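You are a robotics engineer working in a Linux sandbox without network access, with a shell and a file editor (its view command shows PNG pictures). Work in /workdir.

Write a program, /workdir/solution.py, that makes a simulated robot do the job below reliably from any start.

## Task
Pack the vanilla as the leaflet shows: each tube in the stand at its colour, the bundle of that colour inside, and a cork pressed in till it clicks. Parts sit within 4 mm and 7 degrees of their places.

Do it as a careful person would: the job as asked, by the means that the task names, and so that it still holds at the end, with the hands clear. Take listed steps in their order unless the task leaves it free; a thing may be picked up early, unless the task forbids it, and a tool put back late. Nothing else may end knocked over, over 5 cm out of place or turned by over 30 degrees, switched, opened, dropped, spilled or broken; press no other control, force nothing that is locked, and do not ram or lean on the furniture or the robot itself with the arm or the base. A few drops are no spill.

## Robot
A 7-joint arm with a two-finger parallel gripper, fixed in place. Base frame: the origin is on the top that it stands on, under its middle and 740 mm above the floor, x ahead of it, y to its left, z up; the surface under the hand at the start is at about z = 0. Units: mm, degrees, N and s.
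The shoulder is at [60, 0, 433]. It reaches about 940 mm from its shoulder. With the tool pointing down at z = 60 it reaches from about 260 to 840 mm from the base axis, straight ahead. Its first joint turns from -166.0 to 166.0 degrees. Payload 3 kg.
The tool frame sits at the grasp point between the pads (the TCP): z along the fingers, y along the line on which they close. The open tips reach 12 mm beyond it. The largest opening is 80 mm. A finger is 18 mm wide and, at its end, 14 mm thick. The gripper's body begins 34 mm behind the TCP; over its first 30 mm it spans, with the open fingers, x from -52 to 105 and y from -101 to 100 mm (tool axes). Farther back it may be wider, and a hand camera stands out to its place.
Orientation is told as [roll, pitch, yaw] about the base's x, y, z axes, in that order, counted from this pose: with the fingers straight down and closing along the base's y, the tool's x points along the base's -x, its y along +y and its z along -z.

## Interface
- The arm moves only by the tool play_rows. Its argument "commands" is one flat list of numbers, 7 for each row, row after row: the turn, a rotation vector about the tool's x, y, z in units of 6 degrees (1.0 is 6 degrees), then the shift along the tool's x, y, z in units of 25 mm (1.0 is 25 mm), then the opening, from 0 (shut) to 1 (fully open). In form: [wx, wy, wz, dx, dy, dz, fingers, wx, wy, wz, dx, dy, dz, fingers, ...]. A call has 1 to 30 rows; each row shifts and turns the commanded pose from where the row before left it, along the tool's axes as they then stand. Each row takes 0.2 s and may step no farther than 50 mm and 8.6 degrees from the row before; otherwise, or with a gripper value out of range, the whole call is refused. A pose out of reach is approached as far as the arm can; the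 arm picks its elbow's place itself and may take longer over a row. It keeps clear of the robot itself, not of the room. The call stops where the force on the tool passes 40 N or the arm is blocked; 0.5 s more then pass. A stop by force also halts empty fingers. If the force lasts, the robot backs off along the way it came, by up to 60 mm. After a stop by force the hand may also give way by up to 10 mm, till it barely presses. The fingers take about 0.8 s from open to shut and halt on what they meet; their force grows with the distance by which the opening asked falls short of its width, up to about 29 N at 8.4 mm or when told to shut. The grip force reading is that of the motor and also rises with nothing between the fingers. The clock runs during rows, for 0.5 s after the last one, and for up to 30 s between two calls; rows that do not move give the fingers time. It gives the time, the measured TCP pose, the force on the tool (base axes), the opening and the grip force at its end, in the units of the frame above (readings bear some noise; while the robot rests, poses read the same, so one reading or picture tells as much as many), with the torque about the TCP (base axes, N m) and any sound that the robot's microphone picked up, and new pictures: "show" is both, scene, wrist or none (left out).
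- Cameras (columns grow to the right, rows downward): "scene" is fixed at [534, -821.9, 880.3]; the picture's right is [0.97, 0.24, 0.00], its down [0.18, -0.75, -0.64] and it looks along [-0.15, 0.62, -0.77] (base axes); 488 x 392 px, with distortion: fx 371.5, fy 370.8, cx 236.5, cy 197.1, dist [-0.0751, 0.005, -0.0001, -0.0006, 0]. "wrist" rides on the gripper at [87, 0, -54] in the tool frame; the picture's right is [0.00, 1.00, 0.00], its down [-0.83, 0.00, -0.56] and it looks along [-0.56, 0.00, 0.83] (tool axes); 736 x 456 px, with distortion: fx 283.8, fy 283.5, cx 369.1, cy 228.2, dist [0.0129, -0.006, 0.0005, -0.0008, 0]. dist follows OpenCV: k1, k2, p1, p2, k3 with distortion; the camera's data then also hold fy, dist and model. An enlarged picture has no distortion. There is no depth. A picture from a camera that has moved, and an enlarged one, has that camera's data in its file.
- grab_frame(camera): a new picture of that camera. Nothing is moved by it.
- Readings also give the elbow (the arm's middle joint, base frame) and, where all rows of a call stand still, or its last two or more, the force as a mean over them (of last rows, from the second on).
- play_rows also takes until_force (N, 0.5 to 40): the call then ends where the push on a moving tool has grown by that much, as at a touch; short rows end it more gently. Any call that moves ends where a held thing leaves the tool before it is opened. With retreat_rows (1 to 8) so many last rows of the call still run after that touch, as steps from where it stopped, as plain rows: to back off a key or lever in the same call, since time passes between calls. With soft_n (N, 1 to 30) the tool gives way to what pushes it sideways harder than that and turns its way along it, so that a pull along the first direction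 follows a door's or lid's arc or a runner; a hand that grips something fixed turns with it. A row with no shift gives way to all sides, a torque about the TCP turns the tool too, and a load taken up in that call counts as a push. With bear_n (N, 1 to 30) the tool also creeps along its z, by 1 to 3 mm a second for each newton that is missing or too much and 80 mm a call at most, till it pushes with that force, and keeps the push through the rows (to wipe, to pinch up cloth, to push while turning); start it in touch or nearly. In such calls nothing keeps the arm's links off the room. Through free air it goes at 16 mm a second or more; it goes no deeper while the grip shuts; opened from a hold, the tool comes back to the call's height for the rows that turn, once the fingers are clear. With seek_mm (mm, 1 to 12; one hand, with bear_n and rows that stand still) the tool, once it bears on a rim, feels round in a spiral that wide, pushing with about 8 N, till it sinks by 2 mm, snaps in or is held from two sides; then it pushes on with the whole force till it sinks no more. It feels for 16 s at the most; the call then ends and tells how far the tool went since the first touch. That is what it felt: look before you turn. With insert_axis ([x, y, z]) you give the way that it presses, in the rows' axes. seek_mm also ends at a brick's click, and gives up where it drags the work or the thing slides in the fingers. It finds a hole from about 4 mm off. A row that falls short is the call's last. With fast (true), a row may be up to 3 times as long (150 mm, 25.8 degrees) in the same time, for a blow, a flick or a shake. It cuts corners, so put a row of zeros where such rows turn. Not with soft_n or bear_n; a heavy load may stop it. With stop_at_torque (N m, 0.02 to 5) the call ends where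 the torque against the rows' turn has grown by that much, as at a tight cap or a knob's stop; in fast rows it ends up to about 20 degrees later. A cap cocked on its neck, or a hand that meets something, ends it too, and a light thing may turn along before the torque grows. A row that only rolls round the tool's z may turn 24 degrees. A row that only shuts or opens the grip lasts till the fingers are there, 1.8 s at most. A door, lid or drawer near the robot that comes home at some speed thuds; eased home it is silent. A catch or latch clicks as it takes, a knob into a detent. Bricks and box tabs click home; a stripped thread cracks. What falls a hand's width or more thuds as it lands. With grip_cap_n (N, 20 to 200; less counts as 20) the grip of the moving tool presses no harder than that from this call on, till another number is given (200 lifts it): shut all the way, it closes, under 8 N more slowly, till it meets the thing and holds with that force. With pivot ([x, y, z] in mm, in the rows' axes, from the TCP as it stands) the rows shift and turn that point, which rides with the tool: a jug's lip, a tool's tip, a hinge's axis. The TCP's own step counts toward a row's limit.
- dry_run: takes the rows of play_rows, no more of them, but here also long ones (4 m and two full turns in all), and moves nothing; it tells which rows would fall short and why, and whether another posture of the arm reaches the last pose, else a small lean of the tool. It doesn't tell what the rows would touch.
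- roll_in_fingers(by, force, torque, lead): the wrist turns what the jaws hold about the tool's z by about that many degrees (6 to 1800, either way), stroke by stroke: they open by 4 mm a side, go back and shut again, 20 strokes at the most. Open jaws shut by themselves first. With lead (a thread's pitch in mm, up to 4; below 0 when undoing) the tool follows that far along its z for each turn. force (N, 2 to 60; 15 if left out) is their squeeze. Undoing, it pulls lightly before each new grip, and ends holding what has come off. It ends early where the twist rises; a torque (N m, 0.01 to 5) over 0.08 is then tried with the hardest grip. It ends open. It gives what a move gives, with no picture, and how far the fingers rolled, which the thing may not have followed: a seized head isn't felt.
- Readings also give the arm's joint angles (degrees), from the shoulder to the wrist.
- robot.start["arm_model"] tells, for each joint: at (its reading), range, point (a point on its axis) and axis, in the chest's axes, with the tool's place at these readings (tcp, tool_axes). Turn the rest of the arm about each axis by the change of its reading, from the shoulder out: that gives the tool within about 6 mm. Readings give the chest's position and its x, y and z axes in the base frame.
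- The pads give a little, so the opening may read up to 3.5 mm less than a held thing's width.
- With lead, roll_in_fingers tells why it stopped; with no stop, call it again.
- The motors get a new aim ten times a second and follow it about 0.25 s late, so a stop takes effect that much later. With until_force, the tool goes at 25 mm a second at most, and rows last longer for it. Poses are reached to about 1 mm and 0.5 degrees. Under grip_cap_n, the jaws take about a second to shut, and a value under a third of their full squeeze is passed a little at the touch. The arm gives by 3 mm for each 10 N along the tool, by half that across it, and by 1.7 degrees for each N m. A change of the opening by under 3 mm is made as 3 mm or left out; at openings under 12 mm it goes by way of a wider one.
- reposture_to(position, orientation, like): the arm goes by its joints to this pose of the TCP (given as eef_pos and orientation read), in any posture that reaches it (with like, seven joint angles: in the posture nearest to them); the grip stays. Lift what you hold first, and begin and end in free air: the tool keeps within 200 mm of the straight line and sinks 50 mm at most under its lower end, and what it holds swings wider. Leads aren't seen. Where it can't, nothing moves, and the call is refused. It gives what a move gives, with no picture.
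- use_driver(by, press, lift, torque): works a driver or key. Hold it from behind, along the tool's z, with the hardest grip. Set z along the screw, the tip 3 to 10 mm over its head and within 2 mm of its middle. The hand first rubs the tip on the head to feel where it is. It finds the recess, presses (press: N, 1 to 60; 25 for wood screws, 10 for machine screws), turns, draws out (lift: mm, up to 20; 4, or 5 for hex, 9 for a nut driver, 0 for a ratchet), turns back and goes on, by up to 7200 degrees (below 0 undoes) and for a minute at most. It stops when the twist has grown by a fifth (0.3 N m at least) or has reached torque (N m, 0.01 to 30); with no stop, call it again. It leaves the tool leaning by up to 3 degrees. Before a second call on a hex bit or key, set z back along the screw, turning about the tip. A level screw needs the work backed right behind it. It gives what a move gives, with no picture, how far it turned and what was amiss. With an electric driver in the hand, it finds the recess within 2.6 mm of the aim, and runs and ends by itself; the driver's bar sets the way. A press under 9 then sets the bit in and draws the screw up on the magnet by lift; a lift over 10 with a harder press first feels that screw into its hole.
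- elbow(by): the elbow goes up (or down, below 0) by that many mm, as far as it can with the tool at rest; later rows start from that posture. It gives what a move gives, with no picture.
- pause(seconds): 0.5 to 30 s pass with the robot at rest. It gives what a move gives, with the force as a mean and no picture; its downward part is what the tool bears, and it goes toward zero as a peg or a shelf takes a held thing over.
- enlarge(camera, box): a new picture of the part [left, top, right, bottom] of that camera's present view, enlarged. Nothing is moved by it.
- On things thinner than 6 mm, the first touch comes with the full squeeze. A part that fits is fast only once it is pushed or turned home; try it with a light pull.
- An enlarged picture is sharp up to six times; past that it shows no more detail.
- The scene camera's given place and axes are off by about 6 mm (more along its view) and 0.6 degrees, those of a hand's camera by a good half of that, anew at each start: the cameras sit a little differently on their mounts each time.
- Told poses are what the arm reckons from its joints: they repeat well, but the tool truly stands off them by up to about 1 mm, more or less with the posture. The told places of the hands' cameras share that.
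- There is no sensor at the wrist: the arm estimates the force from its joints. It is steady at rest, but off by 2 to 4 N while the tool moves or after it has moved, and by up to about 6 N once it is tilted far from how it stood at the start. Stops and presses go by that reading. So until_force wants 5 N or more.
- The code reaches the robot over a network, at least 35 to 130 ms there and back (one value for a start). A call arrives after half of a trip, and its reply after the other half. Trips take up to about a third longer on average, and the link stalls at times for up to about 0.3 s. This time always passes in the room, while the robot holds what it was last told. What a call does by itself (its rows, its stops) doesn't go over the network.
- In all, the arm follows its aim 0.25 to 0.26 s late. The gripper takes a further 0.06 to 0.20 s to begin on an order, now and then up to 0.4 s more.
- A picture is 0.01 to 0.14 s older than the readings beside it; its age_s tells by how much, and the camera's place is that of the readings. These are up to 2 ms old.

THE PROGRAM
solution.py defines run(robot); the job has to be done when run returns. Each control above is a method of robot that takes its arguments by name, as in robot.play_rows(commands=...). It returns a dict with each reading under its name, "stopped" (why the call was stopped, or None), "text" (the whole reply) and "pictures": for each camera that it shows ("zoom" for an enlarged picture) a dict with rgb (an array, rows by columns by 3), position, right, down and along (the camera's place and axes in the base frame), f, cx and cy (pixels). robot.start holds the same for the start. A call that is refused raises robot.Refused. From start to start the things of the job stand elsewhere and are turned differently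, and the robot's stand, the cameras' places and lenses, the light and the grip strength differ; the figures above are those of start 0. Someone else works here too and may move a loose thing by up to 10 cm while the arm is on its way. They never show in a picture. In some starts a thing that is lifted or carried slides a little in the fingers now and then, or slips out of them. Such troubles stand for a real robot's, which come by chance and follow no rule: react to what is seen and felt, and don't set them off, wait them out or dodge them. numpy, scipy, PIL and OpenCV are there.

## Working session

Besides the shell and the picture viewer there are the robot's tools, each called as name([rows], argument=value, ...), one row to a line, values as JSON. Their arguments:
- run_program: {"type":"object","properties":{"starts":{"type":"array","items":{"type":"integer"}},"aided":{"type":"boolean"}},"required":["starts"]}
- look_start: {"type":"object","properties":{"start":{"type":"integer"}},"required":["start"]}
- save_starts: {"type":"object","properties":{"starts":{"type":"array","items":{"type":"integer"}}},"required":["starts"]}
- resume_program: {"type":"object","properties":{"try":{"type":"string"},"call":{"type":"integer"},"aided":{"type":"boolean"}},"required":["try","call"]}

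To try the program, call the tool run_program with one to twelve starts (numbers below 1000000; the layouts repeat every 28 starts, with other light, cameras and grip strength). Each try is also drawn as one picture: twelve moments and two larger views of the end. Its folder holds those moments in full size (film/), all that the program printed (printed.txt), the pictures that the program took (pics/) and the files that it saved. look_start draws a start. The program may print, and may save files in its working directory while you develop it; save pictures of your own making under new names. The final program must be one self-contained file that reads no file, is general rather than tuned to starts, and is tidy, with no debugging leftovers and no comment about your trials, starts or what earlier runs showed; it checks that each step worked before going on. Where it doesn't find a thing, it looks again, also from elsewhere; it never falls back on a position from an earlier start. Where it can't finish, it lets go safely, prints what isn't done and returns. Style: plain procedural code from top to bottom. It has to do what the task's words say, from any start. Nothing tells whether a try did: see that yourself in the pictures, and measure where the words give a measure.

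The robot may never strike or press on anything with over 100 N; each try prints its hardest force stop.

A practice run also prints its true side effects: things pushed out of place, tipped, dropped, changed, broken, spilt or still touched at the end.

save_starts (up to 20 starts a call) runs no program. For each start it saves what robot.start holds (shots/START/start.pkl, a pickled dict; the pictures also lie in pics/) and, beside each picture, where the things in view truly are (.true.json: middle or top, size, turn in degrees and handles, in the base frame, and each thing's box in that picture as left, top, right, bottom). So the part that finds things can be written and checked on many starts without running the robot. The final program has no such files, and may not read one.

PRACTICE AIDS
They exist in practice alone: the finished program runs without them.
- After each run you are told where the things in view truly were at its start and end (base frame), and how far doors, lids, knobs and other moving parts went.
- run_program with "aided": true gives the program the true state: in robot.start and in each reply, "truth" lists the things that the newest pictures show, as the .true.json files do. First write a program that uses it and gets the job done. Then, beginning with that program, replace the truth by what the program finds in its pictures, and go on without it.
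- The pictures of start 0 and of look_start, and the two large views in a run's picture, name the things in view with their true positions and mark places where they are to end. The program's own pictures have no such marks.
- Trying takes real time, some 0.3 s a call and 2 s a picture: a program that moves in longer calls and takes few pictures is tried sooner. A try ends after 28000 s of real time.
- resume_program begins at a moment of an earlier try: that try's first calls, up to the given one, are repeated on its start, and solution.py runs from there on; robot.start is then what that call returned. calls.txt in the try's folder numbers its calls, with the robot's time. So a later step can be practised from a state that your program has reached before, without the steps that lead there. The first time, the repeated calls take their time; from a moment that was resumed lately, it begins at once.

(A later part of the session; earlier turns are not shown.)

run_program(starts=[4,5,6,7,8,9,19,1], aided=true)

```text
start 4: the program ran to its end; ended at 766 s after 450 calls; force stops 0; side effects: none; picture: runs/016_start4/film.png
truly, at the start (base frame, mm): vanilla stand middle [348.0, 178.0, 17.0], turned 159.0 degrees; red label tube middle [145.0, 281.0, 75.0], turned -137.0 degrees; red tied vanilla bundle middle [616.0, 340.0, 22.0], turned 0.0 degrees; yellow label tube middle [64.0, 448.0, 75.0], turned 20.0 degrees; yellow tied vanilla bundle middle [512.0, 340.0, 22.0], turned 0.0 degrees; green label tube middle [241.0, 305.0, 75.0], turned 106.0 degrees; green tied vanilla bundle middle [668.0, 340.0, 22.0], turned 0.0 degrees; blue label tube middle [0.0, 439.0, 75.0], turned -81.0 degrees; blue tied vanilla bundle middle [564.0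, 340.0, 22.0], turned 0.0 degrees; cork stopper middle [415.0, 385.0, 13.0], turned 148.0 degrees; cork stopper middle [756.0, 262.0, 13.0], turned -128.0 degrees; cork stopper middle [647.0, 233.0, 13.0], turned -162.0 degrees; cork stopper middle [577.0, 518.0, 13.0], turned -114.0 degrees; drying rest middle [590.0, 340.0, 7.0], turned 0.0 degrees
truly, at the end (base frame, mm): vanilla stand middle [348.0, 178.0, 17.0], turned 159.0 degrees; red label tube middle [441.0, 144.0, 83.0], turned -64.0 degrees; red tied vanilla bundle middle [442.0, 143.0, 77.0], turned 102.0 degrees; yellow label tube middle [379.0, 167.0, 83.0], turned -52.0 degrees; yellow tied vanilla bundle middle [379.0, 165.0, 77.0], turned 142.0 degrees; green label tube middle [317.0, 190.0, 83.0], turned 58.0 degrees; green tied vanilla bundle middle [315.0, 189.0, 77.0], turned 143.0 degrees; blue label tube middle [256.0, 213.0, 83.0], turned 15.0 degrees; blue tied vanilla bundle middle [253.0, 215.0, 77.0], turned -78.0 degrees; cork stopper middle [317.0, 190.0, 159.0], turned 140.0 degrees; cork stopper middle [441.0, 144.0, 159.0], turned -114.0 degrees; cork stopper middle [379.0, 167.0, 159.0], turned -161.0 degrees; cork stopper middle [256.0, 213.0, 159.0], turned 8.0 degrees; drying rest middle [590.0, 340.0, 7.0], turned 0.0 degrees
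All four tubes are in the stand, filled and corked.
clock 766.1 calls 449 pictures 67

start 5: the program ran to its end; ended at 996 s after 460 calls; force stops 0; side effects: none; picture: runs/016_start5/film.png
truly, at the start (base frame, mm): vanilla stand middle [393.0, -69.0, 17.0], turned 127.0 degrees; red label tube middle [343.0, 140.0, 75.0], turned -164.0 degrees; red tied vanilla bundle middle [616.0, -271.0, 22.0], turned -36.0 degrees; yellow label tube middle [272.0, 213.0, 75.0], turned 153.0 degrees; yellow tied vanilla bundle middle [533.0, -209.0, 22.0], turned -36.0 degrees; green label tube middle [239.0, 51.0, 15.0], turned 102.0 degrees; green tied vanilla bundle middle [658.0, -301.0, 22.0], turned -36.0 degrees; blue label tube middle [313.0, 296.0, 75.0], turned 151.0 degrees; blue tied vanilla bundle middle [574.0, -240.0, 22.0], turned -36.0 degrees; cork stopper middle [680.0, -107.0, 13.0], turned 130.0 degrees; cork stopper middle [265.0, -189.0, 13.0], turned -163.0 degrees; cork stopper middle [655.0, -438.0, 13.0], turned -125.0 degrees; cork stopper middle [386.0, -303.0, 13.0], turned -68.0 degrees; vanilla leaflet middle [568.0, 162.0, 133.0], turned -44.0 degrees; drying rest middle [595.0, -255.0, 7.0], turned -36.0 degrees
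truly, at the end (base frame, mm): vanilla stand middle [393.0, -70.0, 17.0], turned 127.0 degrees; red label tube middle [453.0, -148.0, 83.0], turned 136.0 degrees; red tied vanilla bundle middle [453.0, -147.0, 77.0], turned 88.0 degrees; yellow label tube middle [412.0, -96.0, 83.0], turned -52.0 degrees; yellow tied vanilla bundle middle [413.0, -96.0, 77.0], turned -138.0 degrees; green label tube middle [244.0, 44.0, 15.0], turned 103.0 degrees; green tied vanilla bundle middle [658.0, -301.0, 22.0], turned -36.0 degrees; blue label tube middle [332.0, 9.0, 83.0], turned -125.0 degrees; blue tied vanilla bundle middle [333.0, 8.0, 77.0], turned -114.0 degrees; cork stopper middle [332.0, 9.0, 159.0], turned 155.0 degrees; cork stopper middle [453.0, -148.0, 159.0], turned -56.0 degrees; cork stopper middle [412.0, -96.0, 159.0], turned -112.0 degrees; cork stopper middle [386.0, -303.0, 13.0], turned -68.0 degrees; vanilla leaflet middle [568.0, 162.0, 133.0], turned -44.0 degrees; drying rest middle [595.0, -255.0, 7.0], turned -36.0 degrees
Setback: the green tube slipped out of the fingers.
Setback: the hand can't get at the green tube.
Setback: the hand can't get at the green tube.
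Setback: the hand can't get at the green tube.
Setback: the hand can't get at the green tube.
Setback: the hand can't get at the green tube.
Setback: the hand can't get at the green tube.
Setback: the hand can't get at the green tube.
Setback: the hand can't get at the green tube.
Setback: the hand can't get at the green tube.
Setback: the hand can't get at the green tube.
Setback: the hand can't get at the green tube.
Setback: the hand can't get at the green tube.
Setback: the hand can't get at the green tube.
Not done: the tube at green.
Not done: the bundle at green.
Not done: the cork at green.
clock 996.4 calls 459 pictures 68

start 6: the program ran to its end; ended at 707 s after 405 calls; force stops 0; side effects: none; picture: runs/016_start6/film.png
truly, at the start (base frame, mm): vanilla stand middle [386.0, 286.0, 17.0], turned -72.0 degrees; red label tube middle [259.0, 403.0, 75.0], turned -93.0 degrees; red tied vanilla bundle middle [647.0, 366.0, 22.0], turned -3.0 degrees; yellow tied vanilla bundle middle [543.0, 371.0, 22.0], turned -3.0 degrees; green label tube middle [212.0, 236.0, 75.0], turned 114.0 degrees; green tied vanilla bundle middle [699.0, 363.0, 22.0], turned -3.0 degrees; blue tied vanilla bundle middle [595.0, 368.0, 22.0], turned -3.0 degrees; cork stopper middle [611.0, 211.0, 13.0], turned 101.0 degrees; cork stopper middle [596.0, 29.0, 13.0], turned -172.0 degrees; cork stopper middle [669.0, 105.0, 13.0], turned 130.0 degrees; cork stopper middle [754.0, 122.0, 13.0], turned 176.0 degrees; drying rest middle [621.0, 367.0, 7.0], turned -3.0 degrees
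truly, at the end (base frame, mm): vanilla stand middle [386.0, 286.0, 17.0], turned -72.0 degrees; red label tube middle [356.0, 380.0, 83.0], turned -106.0 degrees; red tied vanilla bundle middle [355.0, 380.0, 77.0], turned -78.0 degrees; yellow label tube middle [376.0, 317.0, 83.0], turned -155.0 degrees; yellow tied vanilla bundle middle [376.0, 318.0, 77.0], turned -90.0 degrees; green label tube middle [396.0, 255.0, 83.0], turned -90.0 degrees; green tied vanilla bundle middle [398.0, 256.0, 77.0], turned -79.0 degrees; blue label tube middle [417.0, 192.0, 83.0], turned 143.0 degrees; blue tied vanilla bundle middle [418.0, 193.0, 77.0], turned -90.0 degrees; cork stopper middle [376.0, 317.0, 159.0], turned 124.0 degrees; cork stopper middle [417.0, 192.0, 159.0], turned -150.0 degrees; cork stopper middle [396.0, 255.0, 159.0], turned 154.0 degrees; cork stopper middle [356.0, 380.0, 159.0], turned -136.0 degrees; vanilla leaflet middle [406.0, 581.0, 133.0], turned 4.0 degrees; drying rest middle [621.0, 367.0, 7.0], turned -3.0 degrees
All four tubes are in the stand, filled and corked.
clock 707.2 calls 405 pictures 59

start 7: the program ran to its end; ended at 691 s after 417 calls; force stops 0; side effects: none; picture: runs/016_start7/film.png
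truly, at the start (base frame, mm): vanilla stand middle [391.0, 249.0, 17.0], turned 109.0 degrees; red label tube middle [241.0, 348.0, 75.0], turned -84.0 degrees; red tied vanilla bundle middle [675.0, 444.0, 22.0], turned 30.0 degrees; yellow label tube middle [-3.0, 329.0, 75.0], turned -124.0 degrees; yellow tied vanilla bundle middle [586.0, 391.0, 22.0], turned 30.0 degrees; green label tube middle [88.0, 279.0, 75.0], turned 87.0 degrees; green tied vanilla bundle middle [720.0, 470.0, 22.0], turned 30.0 degrees; blue label tube middle [32.0, 499.0, 75.0], turned 0.0 degrees; blue tied vanilla bundle middle [630.0, 418.0, 22.0], turned 30.0 degrees; cork stopper middle [231.0, 231.0, 13.0], turned 38.0 degrees; cork stopper middle [529.0, 77.0, 13.0], turned -106.0 degrees; cork stopper middle [773.0, 237.0, 13.0], turned 65.0 degrees; cork stopper middle [608.0, 149.0, 13.0], turned 117.0 degrees; vanilla leaflet middle [288.0, 533.0, 133.0], turned 0.0 degrees; drying rest middle [653.0, 431.0, 7.0], turned 30.0 degrees
truly, at the end (base frame, mm): vanilla stand middle [391.0, 249.0, 17.0], turned 109.0 degrees; red label tube middle [425.0, 156.0, 83.0], turned -132.0 degrees; red tied vanilla bundle middle [423.0, 156.0, 77.0], turned 66.0 degrees; yellow label tube middle [403.0, 218.0, 83.0], turned 48.0 degrees; yellow tied vanilla bundle middle [401.0, 219.0, 77.0], turned -78.0 degrees; green label tube middle [380.0, 280.0, 83.0], turned 147.0 degrees; green tied vanilla bundle middle [380.0, 283.0, 77.0], turned -91.0 degrees; blue label tube middle [359.0, 343.0, 83.0], turned 0.0 degrees; blue tied vanilla bundle middle [362.0, 345.0, 77.0], turned -59.0 degrees; cork stopper middle [359.0, 343.0, 159.0], turned 49.0 degrees; cork stopper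 middle [380.0, 280.0, 159.0], turned -101.0 degrees; cork stopper middle [425.0, 156.0, 159.0], turned 67.0 degrees; cork stopper middle [403.0, 218.0, 159.0], turned 147.0 degrees; drying rest middle [653.0, 431.0, 7.0], turned 30.0 degrees; vanilla leaflet middle [288.0, 533.0, 133.0], turned 0.0 degrees
solution.py:1303: UserWarning: Gimbal lock detected. Setting third angle to zero since it is not possible to uniquely determine all angles.
  out = f(job, *a, **k)
All four tubes are in the stand, filled and corked.
clock 690.8 calls 416 pictures 60

start 8: the program ran to its end; ended at 876 s after 415 calls; force stops 0; side effects: none; picture: runs/016_start8/film.png
truly, at the start (base frame, mm): vanilla stand middle [318.0, -263.0, 17.0], turned -68.0 degrees; red label tube middle [374.0, -82.0, 75.0], turned 104.0 degrees; red tied vanilla bundle middle [306.0, -600.0, 22.0], turned -81.0 degrees; yellow label tube middle [378.0, -5.0, 75.0], turned -17.0 degrees; yellow tied vanilla bundle middle [290.0, -497.0, 22.0], turned -81.0 degrees; green label tube middle [316.0, -84.0, 75.0], turned 154.0 degrees; green tied vanilla bundle middle [314.0, -651.0, 22.0], turned -81.0 degrees; blue label tube middle [260.0, 94.0, 75.0], turned 176.0 degrees; blue tied vanilla bundle middle [298.0, -549.0, 22.0], turned -81.0 degrees; cork stopper middle [169.0, -207.0, 13.0], turned 147.0 degrees; cork stopper middle [-18.0, -499.0, 13.0], turned -138.0 degrees; cork stopper middle [444.0, -359.0, 13.0], turned -96.0 degrees; cork stopper middle [162.0, -665.0, 13.0], turned 141.0 degrees; vanilla leaflet middle [583.0, -291.0, 133.0], turned -92.0 degrees; drying rest middle [302.0, -574.0, 7.0], turned -81.0 degrees
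truly, at the end (base frame, mm): vanilla stand middle [318.0, -263.0, 17.0], turned -68.0 degrees; red label tube middle [281.0, -172.0, 83.0], turned 80.0 degrees; red tied vanilla bundle middle [281.0, -173.0, 77.0], turned -126.0 degrees; yellow label tube middle [306.0, -233.0, 83.0], turned -53.0 degrees; yellow tied vanilla bundle middle [306.0, -233.0, 77.0], turned 173.0 degrees; green label tube middle [330.0, -294.0, 83.0], turned -26.0 degrees; green tied vanilla bundle middle [331.0, -294.0, 77.0], turned -174.0 degrees; blue label tube middle [354.0, -356.0, 83.0], turned -137.0 degrees; blue tied vanilla bundle middle [354.0, -355.0, 77.0], turned 174.0 degrees; cork stopper middle [281.0, -172.0, 159.0], turned -166.0 degrees; cork stopper middle [-18.0, -499.0, 13.0], turned -138.0 degrees; cork stopper middle [97.0, -380.0, 16.0], turned -21.0 degrees; cork stopper middle [162.0, -665.0, 13.0], turned 141.0 degrees; orange middle [610.0, -749.0, 35.0], turned -90.0 degrees; vanilla leaflet middle [583.0, -291.0, 133.0], turned -92.0 degrees; drying rest middle [302.0, -574.0, 7.0], turned -81.0 degrees
Setback: the hand can't get at the cork.
Setback: there is no free way for the arm.
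Setback: there is no free way for the arm.
Setback: there is no free way for the arm.
Setback: there is no free way for the arm.
Setback: there is no free way for the arm.
Setback: there is no free way for the arm.
Setback: there is no free way for the arm.
Setback: there is no free way for the arm.
Setback: there is no free way for the arm.
Setback: there is no free way for the arm.
Setback: there is no free way for the arm.
Setback: there is no free way for the arm.
Setback: there is no free way for the arm.
Setback: there is no free way for the arm.
Setback: there is no free way for the arm.
Setback: there is no free way for the arm.
Setback: there is no free way for the arm.
Setback: there is no free way for the arm.
Setback: there is no free way for the arm.
Setback: there is no free way for the arm.
Setback: there is no free way for the arm.
Setback: there is no free way for the arm.
Setback: there is no free way for the arm.
Setback: there is no free way for the arm.
Setback: there is no free way for the arm.
Setback: there is no free way for the arm.
Setback: there is no free way for the arm.
Setback: there is no free way for the arm.
Setback: there is no free way for the arm.
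Setback: there is no free way for the arm.
Setback: there is no free way for the arm.
Setback: there is no free way for the arm.
Setback: there is no free way for the arm.
Setback: there is no free way for the arm.
Setback: there is no free way for the arm.
Setback: there is no free way for the arm.
Setback: there is no free way for the arm.
Setback: there is no free way for the arm.
Setback: there is no free way for the arm.
Setback: there is no free way for the arm.
Setback: there is no free way for the arm.
Not done: the cork at yellow.
Not done: the cork at green.
Not done: the cork at blue.
clock 875.7 calls 414 pictures 57

start 9: the program ran to its end; ended at 767 s after 458 calls; force stops 0; side effects: none; picture: runs/016_start9/film.png
truly, at the start (base frame, mm): vanilla stand middle [235.0, -304.0, 17.0], turned -93.0 degrees; red label tube middle [362.0, -21.0, 75.0], turned -9.0 degrees; red tied vanilla bundle middle [279.0, -656.0, 22.0], turned -111.0 degrees; yellow label tube middle [235.0, 103.0, 75.0], turned -147.0 degrees; yellow tied vanilla bundle middle [316.0, -559.0, 22.0], turned -111.0 degrees; green label tube middle [303.0, -46.0, 75.0], turned -154.0 degrees; green tied vanilla bundle middle [260.0, -704.0, 22.0], turned -111.0 degrees; blue label tube middle [453.0, 6.0, 75.0], turned 51.0 degrees; blue tied vanilla bundle middle [297.0, -607.0, 22.0], turned -111.0 degrees; cork stopper middle [320.0, -159.0, 13.0], turned -16.0 degrees; cork stopper middle [43.0, -299.0, 13.0], turned -136.0 degrees; cork stopper middle [146.0, -488.0, 13.0], turned 124.0 degrees; cork stopper middle [364.0, -324.0, 13.0], turned -138.0 degrees; drying rest middle [288.0, -632.0, 7.0], turned -111.0 degrees; vanilla leaflet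 middle [513.0, -277.0, 133.0], turned -91.0 degrees
truly, at the end (base frame, mm): vanilla stand middle [235.0, -304.0, 17.0], turned -93.0 degrees; red label tube middle [239.0, -205.0, 83.0], turned -33.0 degrees; red tied vanilla bundle middle [241.0, -205.0, 77.0], turned -150.0 degrees; yellow label tube middle [237.0, -271.0, 83.0], turned -159.0 degrees; yellow tied vanilla bundle middle [238.0, -270.0, 77.0], turned -42.0 degrees; green label tube middle [234.0, -336.0, 83.0], turned -71.0 degrees; green tied vanilla bundle middle [234.0, -335.0, 77.0], turned 174.0 degrees; blue label tube middle [230.0, -403.0, 83.0], turned 16.0 degrees; blue tied vanilla bundle middle [230.0, -402.0, 77.0], turned 162.0 degrees; cork stopper middle [239.0, -205.0, 159.0], turned -100.0 degrees; cork stopper middle [230.0, -403.0, 159.0], turned -99.0 degrees; cork stopper middle [234.0, -336.0, 159.0], turned 124.0 degrees; cork stopper middle [237.0, -271.0, 159.0], turned -126.0 degrees; drying rest middle [288.0, -632.0, 7.0], turned -111.0 degrees; vanilla leaflet middle [513.0, -277.0, 133.0], turned -91.0 degrees
Setback: the cork isn't where it was.
All four tubes are in the stand, filled and corked.
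clock 767.2 calls 458 pictures 65

start 19: the program ran to its end; ended at 719 s after 427 calls; force stops 0; side effects: none; picture: runs/016_start19/film.png
truly, at the start (base frame, mm): vanilla stand middle [575.0, 213.0, 17.0], turned -36.0 degrees; red label tube middle [817.0, 211.0, 75.0], turned -124.0 degrees; red tied vanilla bundle middle [463.0, -103.0, 22.0], turned -133.0 degrees; yellow label tube middle [692.0, 431.0, 75.0], turned -58.0 degrees; yellow tied vanilla bundle middle [534.0, -27.0, 22.0], turned -133.0 degrees; green label tube middle [761.0, 352.0, 75.0], turned -26.0 degrees; green tied vanilla bundle middle [428.0, -140.0, 22.0], turned -133.0 degrees; blue label tube middle [874.0, 375.0, 75.0], turned 155.0 degrees; blue tied vanilla bundle middle [499.0, -65.0, 22.0], turned -133.0 degrees; cork stopper middle [336.0, 159.0, 13.0], turned 108.0 degrees; cork stopper middle [697.0, 47.0, 13.0], turned -43.0 degrees; cork stopper middle [293.0, -28.0, 13.0], turned -38.0 degrees; cork stopper middle [251.0, 265.0, 13.0], turned -51.0 degrees
truly, at the end (base frame, mm): vanilla stand middle [575.0, 213.0, 17.0], turned -36.0 degrees; red label tube middle [495.0, 271.0, 83.0], turned -101.0 degrees; red tied vanilla bundle middle [493.0, 272.0, 77.0], turned 77.0 degrees; yellow label tube middle [549.0, 233.0, 83.0], turned -82.0 degrees; yellow tied vanilla bundle middle [549.0, 232.0, 77.0], turned 18.0 degrees; green label tube middle [603.0, 194.0, 83.0], turned -26.0 degrees; green tied vanilla bundle middle [603.0, 193.0, 77.0], turned 30.0 degrees; blue label tube middle [656.0, 155.0, 83.0], turned -121.0 degrees; blue tied vanilla bundle middle [656.0, 155.0, 77.0], turned 162.0 degrees; cork stopper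 middle [549.0, 233.0, 159.0], turned 72.0 degrees; cork stopper middle [603.0, 194.0, 159.0], turned -31.0 degrees; cork stopper middle [656.0, 155.0, 159.0], turned 70.0 degrees; cork stopper middle [495.0, 271.0, 159.0], turned -88.0 degrees; vanilla leaflet middle [805.0, -28.0, 133.0], turned -135.0 degrees; drying rest middle [481.0, -84.0, 7.0], turned -133.0 degrees
solution.py:1303: UserWarning: Gimbal lock detected. Setting third angle to zero since it is not possible to uniquely determine all angles.
  out = f(job, *a, **k)
All four tubes are in the stand, filled and corked.
clock 718.8 calls 427 pictures 61

start 1: the program ran to its end; ended at 1402 s after 855 calls; force stops 0; side effects: none; picture: runs/016_start1/film.png
truly, at the start (base frame, mm): vanilla stand middle [195.0, -235.0, 17.0], turned -14.0 degrees; red label tube middle [420.0, -88.0, 75.0], turned -159.0 degrees; red tied vanilla bundle middle [362.0, -583.0, 22.0], turned -64.0 degrees; yellow label tube middle [234.0, 47.0, 75.0], turned -62.0 degrees; yellow tied vanilla bundle middle [317.0, -489.0, 22.0], turned -64.0 degrees; green label tube middle [244.0, -100.0, 75.0], turned 1.0 degrees; green tied vanilla bundle middle [385.0, -630.0, 22.0], turned -64.0 degrees; blue label tube middle [476.0, -37.0, 75.0], turned -140.0 degrees; blue tied vanilla bundle middle [340.0, -536.0, 22.0], turned -64.0 degrees; cork stopper middle [148.0, -720.0, 13.0], turned 96.0 degrees; cork stopper middle [128.0, -454.0, 13.0], turned -90.0 degrees; cork stopper middle [227.0, -389.0, 13.0], turned -165.0 degrees; cork stopper middle [322.0, -768.0, 13.0], turned 157.0 degrees
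truly, at the end (base frame, mm): vanilla stand middle [195.0, -235.0, 17.0], turned -14.0 degrees; red label tube middle [99.0, -210.0, 83.0], turned -171.0 degrees; red tied vanilla bundle middle [99.0, -211.0, 77.0], turned -174.0 degrees; yellow label tube middle [163.0, -227.0, 83.0], turned -112.0 degrees; yellow tied vanilla bundle middle [162.0, -227.0, 77.0], turned 174.0 degrees; green label tube middle [227.0, -244.0, 83.0], turned -95.0 degrees; green tied vanilla bundle middle [226.0, -241.0, 77.0], turned 174.0 degrees; blue label tube middle [291.0, -259.0, 83.0], turned -164.0 degrees; blue tied vanilla bundle middle [291.0, -259.0, 77.0], turned -174.0 degrees; cork stopper middle [65.0, -635.0, 13.0], turned 21.0 degrees; cork stopper middle [227.0, -244.0, 159.0], turned -113.0 degrees; cork stopper middle [163.0, -227.0, 159.0], turned -177.0 degrees; cork stopper middle [99.0, -210.0, 159.0], turned -47.0 degrees; vanilla leaflet middle [583.0, -423.0, 133.0], turned -94.0 degrees; drying rest middle [351.0, -560.0, 7.0], turned -64.0 degrees; orange middle [610.0, -849.0, 35.0], turned -90.0 degrees
Setback: the cork slipped out of the fingers.
Setback: the cork isn't where it was.
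Setback: the cork isn't where it was.
Setback: the cork slipped out of the fingers.
Setback: the cork is nowhere to be seen.
Not done: the cork at blue.
clock 1401.5 calls 853 pictures 158
```

```bash
cd /workdir; cp -r src /tmp/src_v2; awk '/pack green tube/{p=1} p{print; n++} n>22{exit}' runs/016_start5/trace.txt | cut -c1-300; echo; echo START 8;  awk '/make_room/{p=1} p{print; n++} n>32{exit}' runs/016_start8/trace.txt | cut -c1-260; grep -n "can't get at\|no free way" runs/016_start8/trace.txt | head -3
```

```text
[ 178.6 c101]  pack green tube
[ 178.6 c101]    take green tube
[ 178.6 c101]      find green tube
[ 186.0 c103]        travel  qerr 0.2 tool [299.0, 70.0, 165.0] w 41.6 (0.0s)
[ 186.0 c104]        snap  tool [299.0, 70.0, 165.0] z [-0.36, -0.09, -0.93] (0.2s)
[ 186.0 c104]        notice  stand@[392.0, -70.0, 17.0]; cork@[266.0, -187.0, 14.0]; green tube@[239.0, 51.0, 15.0] (2.6s)
[ 186.0 c104]      plan_move green tube cost 12.1 final True grip [-3.0, 0.0, 92.0] lean [0.0, -75.0, 0.0] open 54 q [35.0, 26.0, -3.0, 165.0, 63.0, 7.0, -44.0] (0.8s)
[ 190.5 c105]      set_fingers  54 -> 53.6 (0.0s)
[ 196.8 c109]      travel  qerr 2.3 tool [269.0, 57.0, 71.0] w 53.6 (0.2s)
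[ 196.8 c110]      snap  tool [269.0, 57.0, 71.0] z [-0.25, -0.05, -0.97] (0.1s)
[ 196.8 c110]      notice  stand@[392.0, -70.0, 17.0]; green tube@[239.0, 51.0, 15.0] (1.0s)
[ 199.2 c111]      glide  True to [263.6, 56.9, 49.9] off [0.3, 0.5, -0.1] push 0.9 w 53.6 (0.0s)
[ 201.7 c112]      glide  True to [255.3, 55.0, 18.0] off [0.0, -0.5, -0.4] push 0.3 w 53.6 (0.0s)
[ 203.4 c113]      set_fingers  0 -> 29.1 (0.0s)
[ 204.6 c114]         !play_rows stopped: stopped in row 5: the held thing left the tool; the commanded pose is now the measured one heard: None F [-0.3, 0.6, -0.9] pos [256.3, 54.3, 55.6] w 0.0
[ 204.6 c114]      glide  RAISED RuntimeError('the green tube slipped out of the fingers')
[ 204.6 c114]    take green tube RAISED RuntimeError('the green tube slipped out of the fingers')
[ 204.6 c114]    recover 
[ 206.3 c115]      glide  True to [256.3, 54.3, 105.6] off [-0.1, 0.1, 0.7] push -0.4 w 0.0 (0.0s)
[ 208.9 c116]    take green tube
[ 208.9 c116]      find green tube
[ 208.9 c116]        search 
[ 215.3 c120]          travel  qerr 1.7 tool [347.0, 84.0, 297.0] w 0.0 (0.0s)

START 8
[  90.8 c47]  make_room 
[  90.8 c47]    take cork
[  90.8 c47]      find cork
[ 101.2 c49]        travel  qerr 0.2 tool [412.0, -392.0, 184.0] w 80.1 (0.0s)
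[ 101.2 c50]        snap  tool [412.0, -392.0, 184.0] z [0.1, 0.1, -0.99] (0.1s)
[ 101.2 c50]        notice  stand@[318.0, -265.0, 17.0]; blue tube@[258.0, 92.0, 75.0] e[-1.6, -1.7, 0.0]; cork@[444.0, -360.0, 14.0]; green tube@[316.0, -86.0, 75.0] e[-0.3, -2.2, 0.0]; red tube@[374.0, -84.0, 75.0] (1.7s)
[ 101.2 c50]      plan_move cork cost 1.5 final False grip [0.0, 0.0, 25.0] lean [0.0, 0.0, 0.0] open 56 q [-38.0, 37.0, -4.0, 127.0, 9.0, 16.0, -62.0] (2.3s)
[ 106.4 c51]      set_fingers  56 -> 56.1 (0.0s)
[ 109.1 c53]      travel  qerr 0.8 tool [444.0, -361.0, 80.0] w 56.1 (0.0s)
[ 109.1 c54]      snap  tool [444.0, -361.0, 80.0] z [-0.0, 0.0, -1.0] (0.1s)
[ 109.1 c54]      notice  stand@[318.0, -265.0, 17.0]; cork@[418.0, -457.0, 13.0] (1.1s)
[ 109.1 c54]      plan_move cork cost 6.7 final False grip [0.0, 0.0, 25.0] lean [0.0, 45.0, 0.0] open 56 q [-73.0, 59.0, 10.0, 86.0, 29.0, 67.0, 35.0] (0.8s)
[ 112.1 c55]      set_fingers  56 -> 56.1 (0.0s)
[ 118.5 c59]      travel  qerr 1.3 tool [399.0, -491.0, 64.0] w 56.1 (0.1s)
[ 118.5 c60]      snap  tool [399.0, -491.0, 64.0] z [0.35, 0.61, -0.71] (0.1s)
[ 118.5 c60]      notice  stand@[318.0, -265.0, 17.0]; cork@[417.0, -456.0, 13.0] (0.8s)
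[ 120.9 c61]      glide  True to [405.7, -476.3, 48.3] off [-0.9, 0.1, -0.0] push 1.0 w 56.1 (0.0s)
[ 123.5 c62]      glide  True to [417.3, -456.1, 25.0] off [0.7, -0.3, 0.0] push -0.8 w 56.1 (0.0s)
[ 124.8 c63]      set_fingers  0 -> 33.3 (0.0s)
[ 127.0 c64]      glide  True to [418.1, -456.3, 84.8] off [-0.2, 0.5, 0.7] push -1.8 w 33.3 (0.0s)
[ 127.0 c64]    put cork
[ 127.0 c64]      hover cork
[ 136.9 c70]        travel  qerr 2.6 tool [86.0, -369.0, 69.0] w 33.3 (0.2s)
[ 136.9 c71]        snap  tool [86.0, -369.0, 69.0] z [0.29, -0.3, -0.91] (0.1s)
[ 136.9 c71]        measure_load cork True cork@[91.0, -375.0, 67.0] e[-2.4, 1.4, 1.6] grip [0.1, 0.4, 21.3] rot [0.0, 45.1, 0.0] axis [-0.646, 0.682, 0.343] (0.5s)
[ 139.7 c72]      glide  True to [88.8, -371.2, 43.4] off [-0.3, 0.2, -0.2] push 0.0 w 33.3 (0.0s)
[ 143.1 c73]      glide  True to [88.8, -371.2, 18.4] off [0.2, 0.3, 1.7] push 3.3 w 33.3 (0.0s)
[ 143.1 c74]      snap  tool [89.0, -371.0, 20.0] z [0.29, -0.31, -0.91] (0.1s)
[ 143.1 c74]      measure_load cork True cork@[94.0, -377.0, 17.0] e[-2.4, 1.3, 1.4] grip [0.1, 0.6, 21.3] rot [0.0, 45.2, 0.0] axis [-0.646, 0.684, 0.339] (0.5s)
[ 144.8 c75]      set_fingers  45.5 -> 45.3 (0.0s)
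[ 146.6 c76]      glide  True to [72.6, -354.8, 68.8] off [-0.2, 0.7, 0.2] push -0.7 w 45.3 (0.0s)
[ 146.6 c76]  pack red tube
[ 146.6 c76]    take red tube
362:[ 665.6 c372]      plan_move cork RAISED RuntimeError("the hand can't get at the cork")
363:[ 665.6 c372]    take cork RAISED RuntimeError("the hand can't get at the cork")
367:[ 687.0 c373]        travel  RAISED RuntimeError('there is no free way for the arm')
```

```bash
cd /workdir; grep -n "RAISED\|pack cork\|stopped: [^N]*leav\|heard: [^N]" runs/016_start1/trace.txt | cut -c1-250 | head -50
```

```text
264:[ 506.1 c272]  pack cork
297:[ 564.4 c308]         !play_rows stopped: None heard: snap F [-0.7, -1.9, 17.7] pos [98.0, -210.0, 184.8] w 0.0
304:[ 574.3 c315]  pack cork
321:[ 597.4 c329]           !reposture_to stopped: the held thing left the tool; the commanded pose is now the measured one heard: thud F [-0.3, -0.7, -1.0] pos [163.6, -655.1, 115.2] w 0.0
322:[ 597.4 c329]        travel  RAISED RuntimeError('the cork slipped out of the fingers')
323:[ 597.4 c329]      hover cork RAISED RuntimeError('the cork slipped out of the fingers')
324:[ 597.4 c329]    put cork RAISED RuntimeError('the cork slipped out of the fingers')
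473:[ 874.8 c515]    take cork RAISED RuntimeError("the cork isn't where it was")
489:[ 908.6 c534]    take cork RAISED RuntimeError("the cork isn't where it was")
537:[ 995.5 c589]         !play_rows stopped: None heard: snap F [-0.2, 0.7, 23.2] pos [162.3, -226.8, 184.8] w 0.0
544:[1004.1 c595]  pack cork
572:[1048.6 c622]      glide  RAISED RuntimeError('the cork slipped out of the fingers')
573:[1048.6 c622]    take cork RAISED RuntimeError('the cork slipped out of the fingers')
612:[1099.8 c656]         !play_rows stopped: None heard: snap F [-2.9, 1.3, 21.6] pos [227.6, -244.7, 184.6] w 0.0
619:[1106.1 c661]  pack cork
751:[1401.5 c853]      find cork RAISED LookupError('the cork is nowhere to be seen')
752:[1401.5 c853]    take cork RAISED LookupError('the cork is nowhere to be seen')
```

```bash
cd /workdir; ls; wc -l src/*; cat build.sh
```

```text
base.py
build.sh
cstat.py
devtail.py
kin.py
lib.py
mont.py
ov.py
pics
rect.py
runs
shots
solution.py
src
start0
stitch.py
t.py
thand.py
tplan.py
tsurvey.py
ttrack.py
v
   83 src/10_geom.py
  192 src/20_arm.py
  305 src/30_sight.py
  102 src/40_move.py
  259 src/50_look.py
  300 src/60_job.py
 1241 total
#!/bin/bash
cd /workdir
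python3 - "$1" <<'PY'
import glob,sys
parts=[open(f).read().strip('\n') for f in sorted(glob.glob('src/*.py'))]
text='\n\n\n'.join(parts)+'\n'
if sys.argv[1]=='dev': text+=open('devtail.py').read()
open('solution.py','w').write(text)
PY
python3 -c "import ast;ast.parse(open('/workdir/solution.py').read())" && wc -l solution.py
```

```bash
cd /workdir; cat src/10_geom* src/20_arm*
```

```text
import itertools
from types import SimpleNamespace

import cv2
import numpy as np
from scipy import ndimage, optimize
from scipy.spatial.transform import Rotation

UP = np.array([0.0, 0.0, 1.0])
DOWN_AXES = np.diag([-1.0, 1.0, -1.0])


def turn(axis, angle):
    """Rotation matrices about axis 0, 1 or 2, by angles in radians."""
    angle = np.asarray(angle, float)
    i, j = (axis + 1) % 3, (axis + 2) % 3
    m = np.zeros(angle.shape + (3, 3))
    m[..., axis, axis] = 1
    m[..., i, i] = m[..., j, j] = np.cos(angle)
    m[..., j, i] = np.sin(angle)
    m[..., i, j] = -m[..., j, i]
    return m


def frame(origin=(0, 0, 0), axes=np.eye(3)):
    """Poses as 4 x 4 matrices."""
    origin, axes = np.asarray(origin, float), np.asarray(axes, float)
    pose = np.zeros(np.broadcast_shapes(origin.shape[:-1], axes.shape[:-2]) + (4, 4))
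    pose[..., :3, :3], pose[..., :3, 3], pose[..., 3, 3] = axes, origin, 1
    return pose


def along(origin, axis):
    """A pose whose z lies along the axis and whose y is level."""
    axis = np.asarray(axis, float)
    lean = np.arctan2(np.hypot(axis[..., 0], axis[..., 1]), axis[..., 2])
    return frame(origin, turn(2, np.arctan2(axis[..., 1], axis[..., 0])) @ turn(1, lean))


def aligned(pose, goal):
    """The pose brought to the goal's origin and, by the least turn, to its z axis."""
    least = Rotation.align_vectors([goal[:3, 2]], [pose[:3, 2]])[0].as_matrix()
    return frame(goal[:3, 3], least @ pose[:3, :3])


def apply(pose, points):
    return np.asarray(points, float) @ np.swapaxes(pose[..., :3, :3], -1, -2) + pose[..., None, :3, 3]


def shifted(pose, by):
    pose = np.array(pose)
    pose[..., :3, 3] += by
    return pose


def rotation_vector(axes):
    return Rotation.from_matrix(axes.reshape(-1, 3, 3)).as_rotvec().reshape(axes.shape[:-1])


def norm(vectors):
    return np.linalg.norm(vectors, axis=-1)


def apart(a, b):
    """How far two poses differ: their distance, with each degree of turn counted as a millimetre."""
    return norm(a[:3, 3] - b[:3, 3]) + np.degrees(norm(rotation_vector(a[:3, :3].T @ b[:3, :3])))


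def skin(low, high, pitch):
    """Points over the faces of a box."""
    ticks = [np.linspace(a, b, int(np.ceil((b - a) / pitch)) + 1) for a, b in zip(low, high)]
    points = np.array(list(itertools.product(*ticks)))
    return points[(np.isclose(points, low) | np.isclose(points, high)).any(1)]


def rings(heights, radius, count=48):
    """Points on circles about the z axis."""
    angles = np.linspace(0, 2 * np.pi, count, endpoint=False)
    return np.array([[radius * np.cos(a), radius * np.sin(a), z] for z in heights for a in angles])


def balls(points, radius):
    return np.column_stack([points, np.full(len(points), float(radius))])
SHOULDER = np.array([60.0, 0.0, 433.0])
UPPER_ARM, FOREARM, WRIST = np.array([[82.5, 0, 316], [-82.5, 0, 384], [-88, 0, 207]])
LIMITS = np.radians([[-164, 164], [-99, 99], [-164, 164], [22, 174], [-164, 164], [-33, 140], [-209, 119]])
ELBOW_BALLS = np.array([[0, -55, 0, 70], [0, 55, 0, 70], [-55, 0, 50, 80]])
FOREARM_BALLS = np.array([[0, 0, -290, 66], [0, 0, -245, 66], [0, 30, -200, 62], [0, 65, -160, 52], [0, 80, -110, 50],
                          [0, 85, -55, 54], [0, 80, 0, 64], [0, 35, 0, 66], [0, -5, 0, 62]])
WRIST_BALLS = np.array([[-45, 0, 0, 64], [-88, 0, -45, 60], [-88, 0, 0, 60], [-88, 0, 35, 56], [-88, 0, 65, 54]])
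HAND_BALLS = np.vstack([
    balls(skin([-19, -101, -62], [19, 101, -35], 14), 3), balls(skin([-26, -101, -96], [26, 101, -76], 21), 6),
    balls(skin([-50, -15, -90], [-50, 15, -47], 15), 5), balls(skin([-28, -85, -145], [28, -45, -115], 21), 7),
    balls(rings([-112], 38, 16), 9), balls(skin([0, 50, -110], [0, 98, -110], 16), 14),
    balls(np.linspace([35, 0, -95], [80, 0, -70], 5), 11), [[87, -7, -60, 23], [87, 7, -60, 23]]])
FINGER_BALLS = np.vstack([balls(skin([-9, 0, -8], [9, 14, 12], 10), 0), balls(skin([-10, 8, -20], [10, 21, -20], 10), 0),
                          balls(skin([-10, 8, -30], [10, 26, -30], 10), 0)])
CLEAR = 40.0


def chain(q):
    """The links' axes, the elbow, the wrist and the tool's pose at these joint angles."""
    axes = [turn(2, q[..., 0])]
    for k in range(1, 7):
        axes.append(axes[-1] @ turn(2 - k % 2, q[..., k]))
    elbow = SHOULDER + axes[2] @ UPPER_ARM
    wrist = elbow + axes[3] @ FOREARM
    return axes, elbow, wrist, frame(wrist + axes[5] @ WRIST, axes[6])


def tool_at(q):
    return chain(q)[3]


def postures(tools):
    """Joint angles for each tool pose over a sweep of the last joint; NaN where there are none."""
    last = np.arange(LIMITS[6, 0] + 0.1, LIMITS[6, 1] - 0.1, 0.06)
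    sixth = tools[:, None, :3, :3] @ turn(2, -last)
    reach = tools[:, None, :3, 3] - sixth @ WRIST - SHOULDER
    a, b = norm(UPPER_ARM), norm(FOREARM)
    straight = np.arctan2(UPPER_ARM[0], UPPER_ARM[2]) - np.arctan2(FOREARM[0], FOREARM[2])
    seen6 = np.einsum("...ji,...j->...i", sixth, reach)
    with np.errstate(invalid="ignore"):
        q4 = straight + np.arccos((norm(reach) ** 2 - a * a - b * b) / (2 * a * b))
        seen4 = FOREARM + turn(1, -q4) @ UPPER_ARM
        twist = np.arcsin(-seen6[..., 1] / seen4[..., 0])
    found = []
    for q5 in (twist, np.pi - twist):
        q6 = np.arctan2(np.cos(q5) * seen4[..., 0], seen4[..., 2]) - np.arctan2(seen6[..., 0], seen6[..., 2])
        third = sixth @ turn(1, -q6) @ turn(2, -q5) @ turn(1, -q4)
        for s in (1, -1):
            q1 = np.arctan2(s * third[..., 1, 2], s * third[..., 0, 2])
            q2 = s * np.arccos(np.clip(third[..., 2, 2], -1, 1))
            q3 = np.arctan2(s * third[..., 2, 1], -s * third[..., 2, 0])
            found.append(np.stack(np.broadcast_arrays(q1, q2, q3, q4, q5, q6, last), -1))
    middle = LIMITS.mean(1)
    return (np.concatenate(found, 1) - middle + np.pi) % (2 * np.pi) - np.pi + middle


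def follow(q, goal):
    """The joint angles after a short straight move to the goal, by the least joint motion, as the arm does it."""
    for _ in range(4):
        axes, elbow, wrist, tool = chain(q)
        tip = tool[..., :3, 3]
        spins = [axes[k][..., 2 - k % 2] for k in range(7)]
        hubs = [SHOULDER, SHOULDER, SHOULDER, elbow, wrist, wrist, tip]
        rates = np.stack([np.concatenate([np.cross(s, tip - h) / 1000, s], -1) for s, h in zip(spins, hubs)], -1)
        across = np.swapaxes(rates, -1, -2)
        twist = rotation_vector(goal[..., :3, :3] @ np.swapaxes(tool[..., :3, :3], -1, -2))
        error = np.concatenate([(goal[..., :3, 3] - tip) / 1000, twist], -1)
        step = across @ np.linalg.solve(rates @ across + 1e-5 * np.eye(6), error[..., None])
        q = q + np.clip(step[..., 0], -0.25, 0.25)
    return q


def strain(q):
    """How awkward a posture is; endless beyond the joints' limits."""
    room = np.minimum(q - LIMITS[:, 0], LIMITS[:, 1] - q)
    cost = (np.maximum(0, 1 - room / 0.35) ** 2).sum(-1) * 2 + 0.25 * q[..., 2] ** 2 + 0.2 * q[..., 4] ** 2
    return np.where((room > 0.04).all(-1), cost, np.inf)


def solid(pose, half, radius=0.0):
    """An obstacle: a box, rounded about its z by the radius."""
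    return np.linalg.inv(pose), np.array(half, float), radius, pose[:3, 3], np.abs(pose[:3, :3]) @ np.add(half, [radius, radius, 0])


def clearance(points, radii, solids):
    """For each set of balls, the least distance to the solids, up to CLEAR."""
    flat = points.reshape(-1, 3)
    radii = np.broadcast_to(radii, points.shape[:-1]).reshape(-1)
    least = np.full(len(flat), CLEAR)
    x, y, z, reach = *np.array(flat.T), radii + CLEAR
    for inverse, half, radius, centre, extent in solids:
        near = np.flatnonzero(z - reach < centre[2] + extent[2])
        near = near[np.abs(x[near] - centre[0]) < extent[0] + reach[near]]
        near = near[np.abs(y[near] - centre[1]) < extent[1] + reach[near]]
        out = np.abs(apply(inverse, flat[near])) - half
        side = norm(np.maximum(out[:, :2], 0)) + np.minimum(out[:, :2].max(1), 0) - radius
        gap = np.where((side > 0) & (out[:, 2] > 0), np.hypot(side, out[:, 2]), np.maximum(side, out[:, 2]))
        least[near] = np.minimum(least[near], gap - radii[near])
    return least.reshape(points.shape[:-1]).min(-1, initial=CLEAR)


def hand_shape(opening, load=np.zeros((0, 4))):
    finger = FINGER_BALLS + [0, opening / 2, 0, 0]
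    return np.vstack([HAND_BALLS, finger, finger * [1, -1, 1, 1], load])


def hand_clearance(tools, shape, solids):
    return clearance(apply(tools, shape[:, :3]), shape[:, 3], solids)


def arm_clearance(q, solids):
    axes, elbow, wrist, _ = chain(q)
    parts = (ELBOW_BALLS, elbow, 3), (FOREARM_BALLS, wrist, 4), (WRIST_BALLS, wrist, 5)
    points = np.concatenate([apply(frame(origin, axes[k]), part[:, :3]) for part, origin, k in parts], -2)
    return clearance(points, np.concatenate([part[:, 3] for part, _, _ in parts]), solids)


def whole_clearance(q, shape, solids):
    return np.minimum(hand_clearance(tool_at(q), shape, solids), arm_clearance(q, solids))


def cramp(room):
    """The cost of having only this much room; endless where things touch."""
    return np.where(room > 1, 3 * np.maximum(0, 1 - room / 20) ** 2 + 0.3 * (1 - room / CLEAR), np.inf)


def rate_poses(tools, shape, solids, near, legs=()):
    """For each tool pose: a cost, and the best posture at the far end of the first leg.

    The legs are straight moves from the poses that have to be possible too."""
    costs, entries = np.full(len(tools), np.inf), np.zeros((len(tools), 7))
    legs = [np.broadcast_to(leg, (len(tools), 3)) for leg in legs]
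    room = hand_clearance(tools, shape, solids)
    for leg, share in itertools.product(legs, (0.25, 0.5, 0.75, 1)):
        free = room > 1
        room[free] = np.minimum(room[free], hand_clearance(shifted(tools[free], share * leg[free]), shape, solids))
    free = np.flatnonzero(room > 1)
    q = postures(tools[free])
    cost = np.nan_to_num(strain(q) + 0.15 * norm(q - near), nan=np.inf, posinf=np.inf)
    valid = np.isfinite(cost)
    cost[valid] += cramp(arm_clearance(q[valid], solids))
    best = np.argsort(cost, 1)[:, :12:3]
    row, column = np.nonzero(np.isfinite(np.take_along_axis(cost, best, 1)))
    if not len(row):
        return costs, entries
    index, chosen = free[row], q[row, best[row, column]]
    worst, q = strain(chosen) + cramp(arm_clearance(chosen, solids)), chosen
    for leg in legs[::-1]:
        q = chosen
        for share in (1 / 3, 2 / 3, 1):
            goal = shifted(tools[index], share * leg[index])
            q = follow(q, goal)
            missed = norm(tool_at(q)[:, :3, 3] - goal[:, :3, 3]) > 1
            worst = np.maximum(worst, np.where(missed, np.inf, strain(q) + cramp(arm_clearance(q, solids))))
    total = worst + cramp(room[index]) + 0.15 * norm(q - near)
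    order = np.argsort(-total)
    costs[index[order]], entries[index[order]] = total[order], q[order]
    return costs, entries


def joint_path(start, goal, shape, solids, chance):
    """Postures that lead from start to goal in straight joint moves clear of the solids, or None."""
    ends = np.array([start, goal])
    end_room, end_tips = whole_clearance(ends, shape, solids), tool_at(ends)[:, :3, 3]

    def passable(a, b, wanted):
        q = np.linspace(a, b, int(np.abs(b - a).max() / 0.025) + 2)
        tools = tool_at(q)
        way = norm(tools[:, None, :3, 3] - end_tips) + 100 * np.abs(q[:, None] - ends).max(-1)
        needed = np.minimum(wanted, (end_room - 1.5 + 0.12 * way).min(1))
        return all((whole_clearance(q[part], shape, solids) >= needed[part]).all() for part in (np.s_[::5], np.s_[:]))

    def raised(q, height):
        for _ in range(int(height / 40)):
            higher = follow(q, shifted(tool_at(q), 40 * UP))
            q = higher if np.isfinite(strain(higher)) else q
        return q

    for wanted in (30, 15, 6):
        if passable(start, goal, wanted):
            return [goal]
        leaves = [[]] + [[q] for q in (raised(start, h) for h in (80, 160, 280)) if passable(start, q, wanted)]
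        enters = [[]] + [[q] for q in (raised(goal, h) for h in (80, 160, 280)) if passable(q, goal, wanted)]
        ways = [[start] + a + b + [goal] for a in leaves for b in enters if a or b]
        for _ in range(60):
            via = start + chance.uniform(0.2, 0.8) * (goal - start) + chance.normal([0, -0.3, 0, -0.2, 0, 0, 0], 0.35)
            if np.isfinite(strain(via)):
                ways.append([start] + leaves[chance.integers(len(leaves))] + [via] + enters[chance.integers(len(enters))] + [goal])
        for way in sorted(ways, key=lambda way: norm(np.diff(way, axis=0)).sum() + 0.3 * len(way)):
            if all(passable(a, b, wanted) for a, b in zip(way, way[1:])):
                return way[1:]
    return None
```

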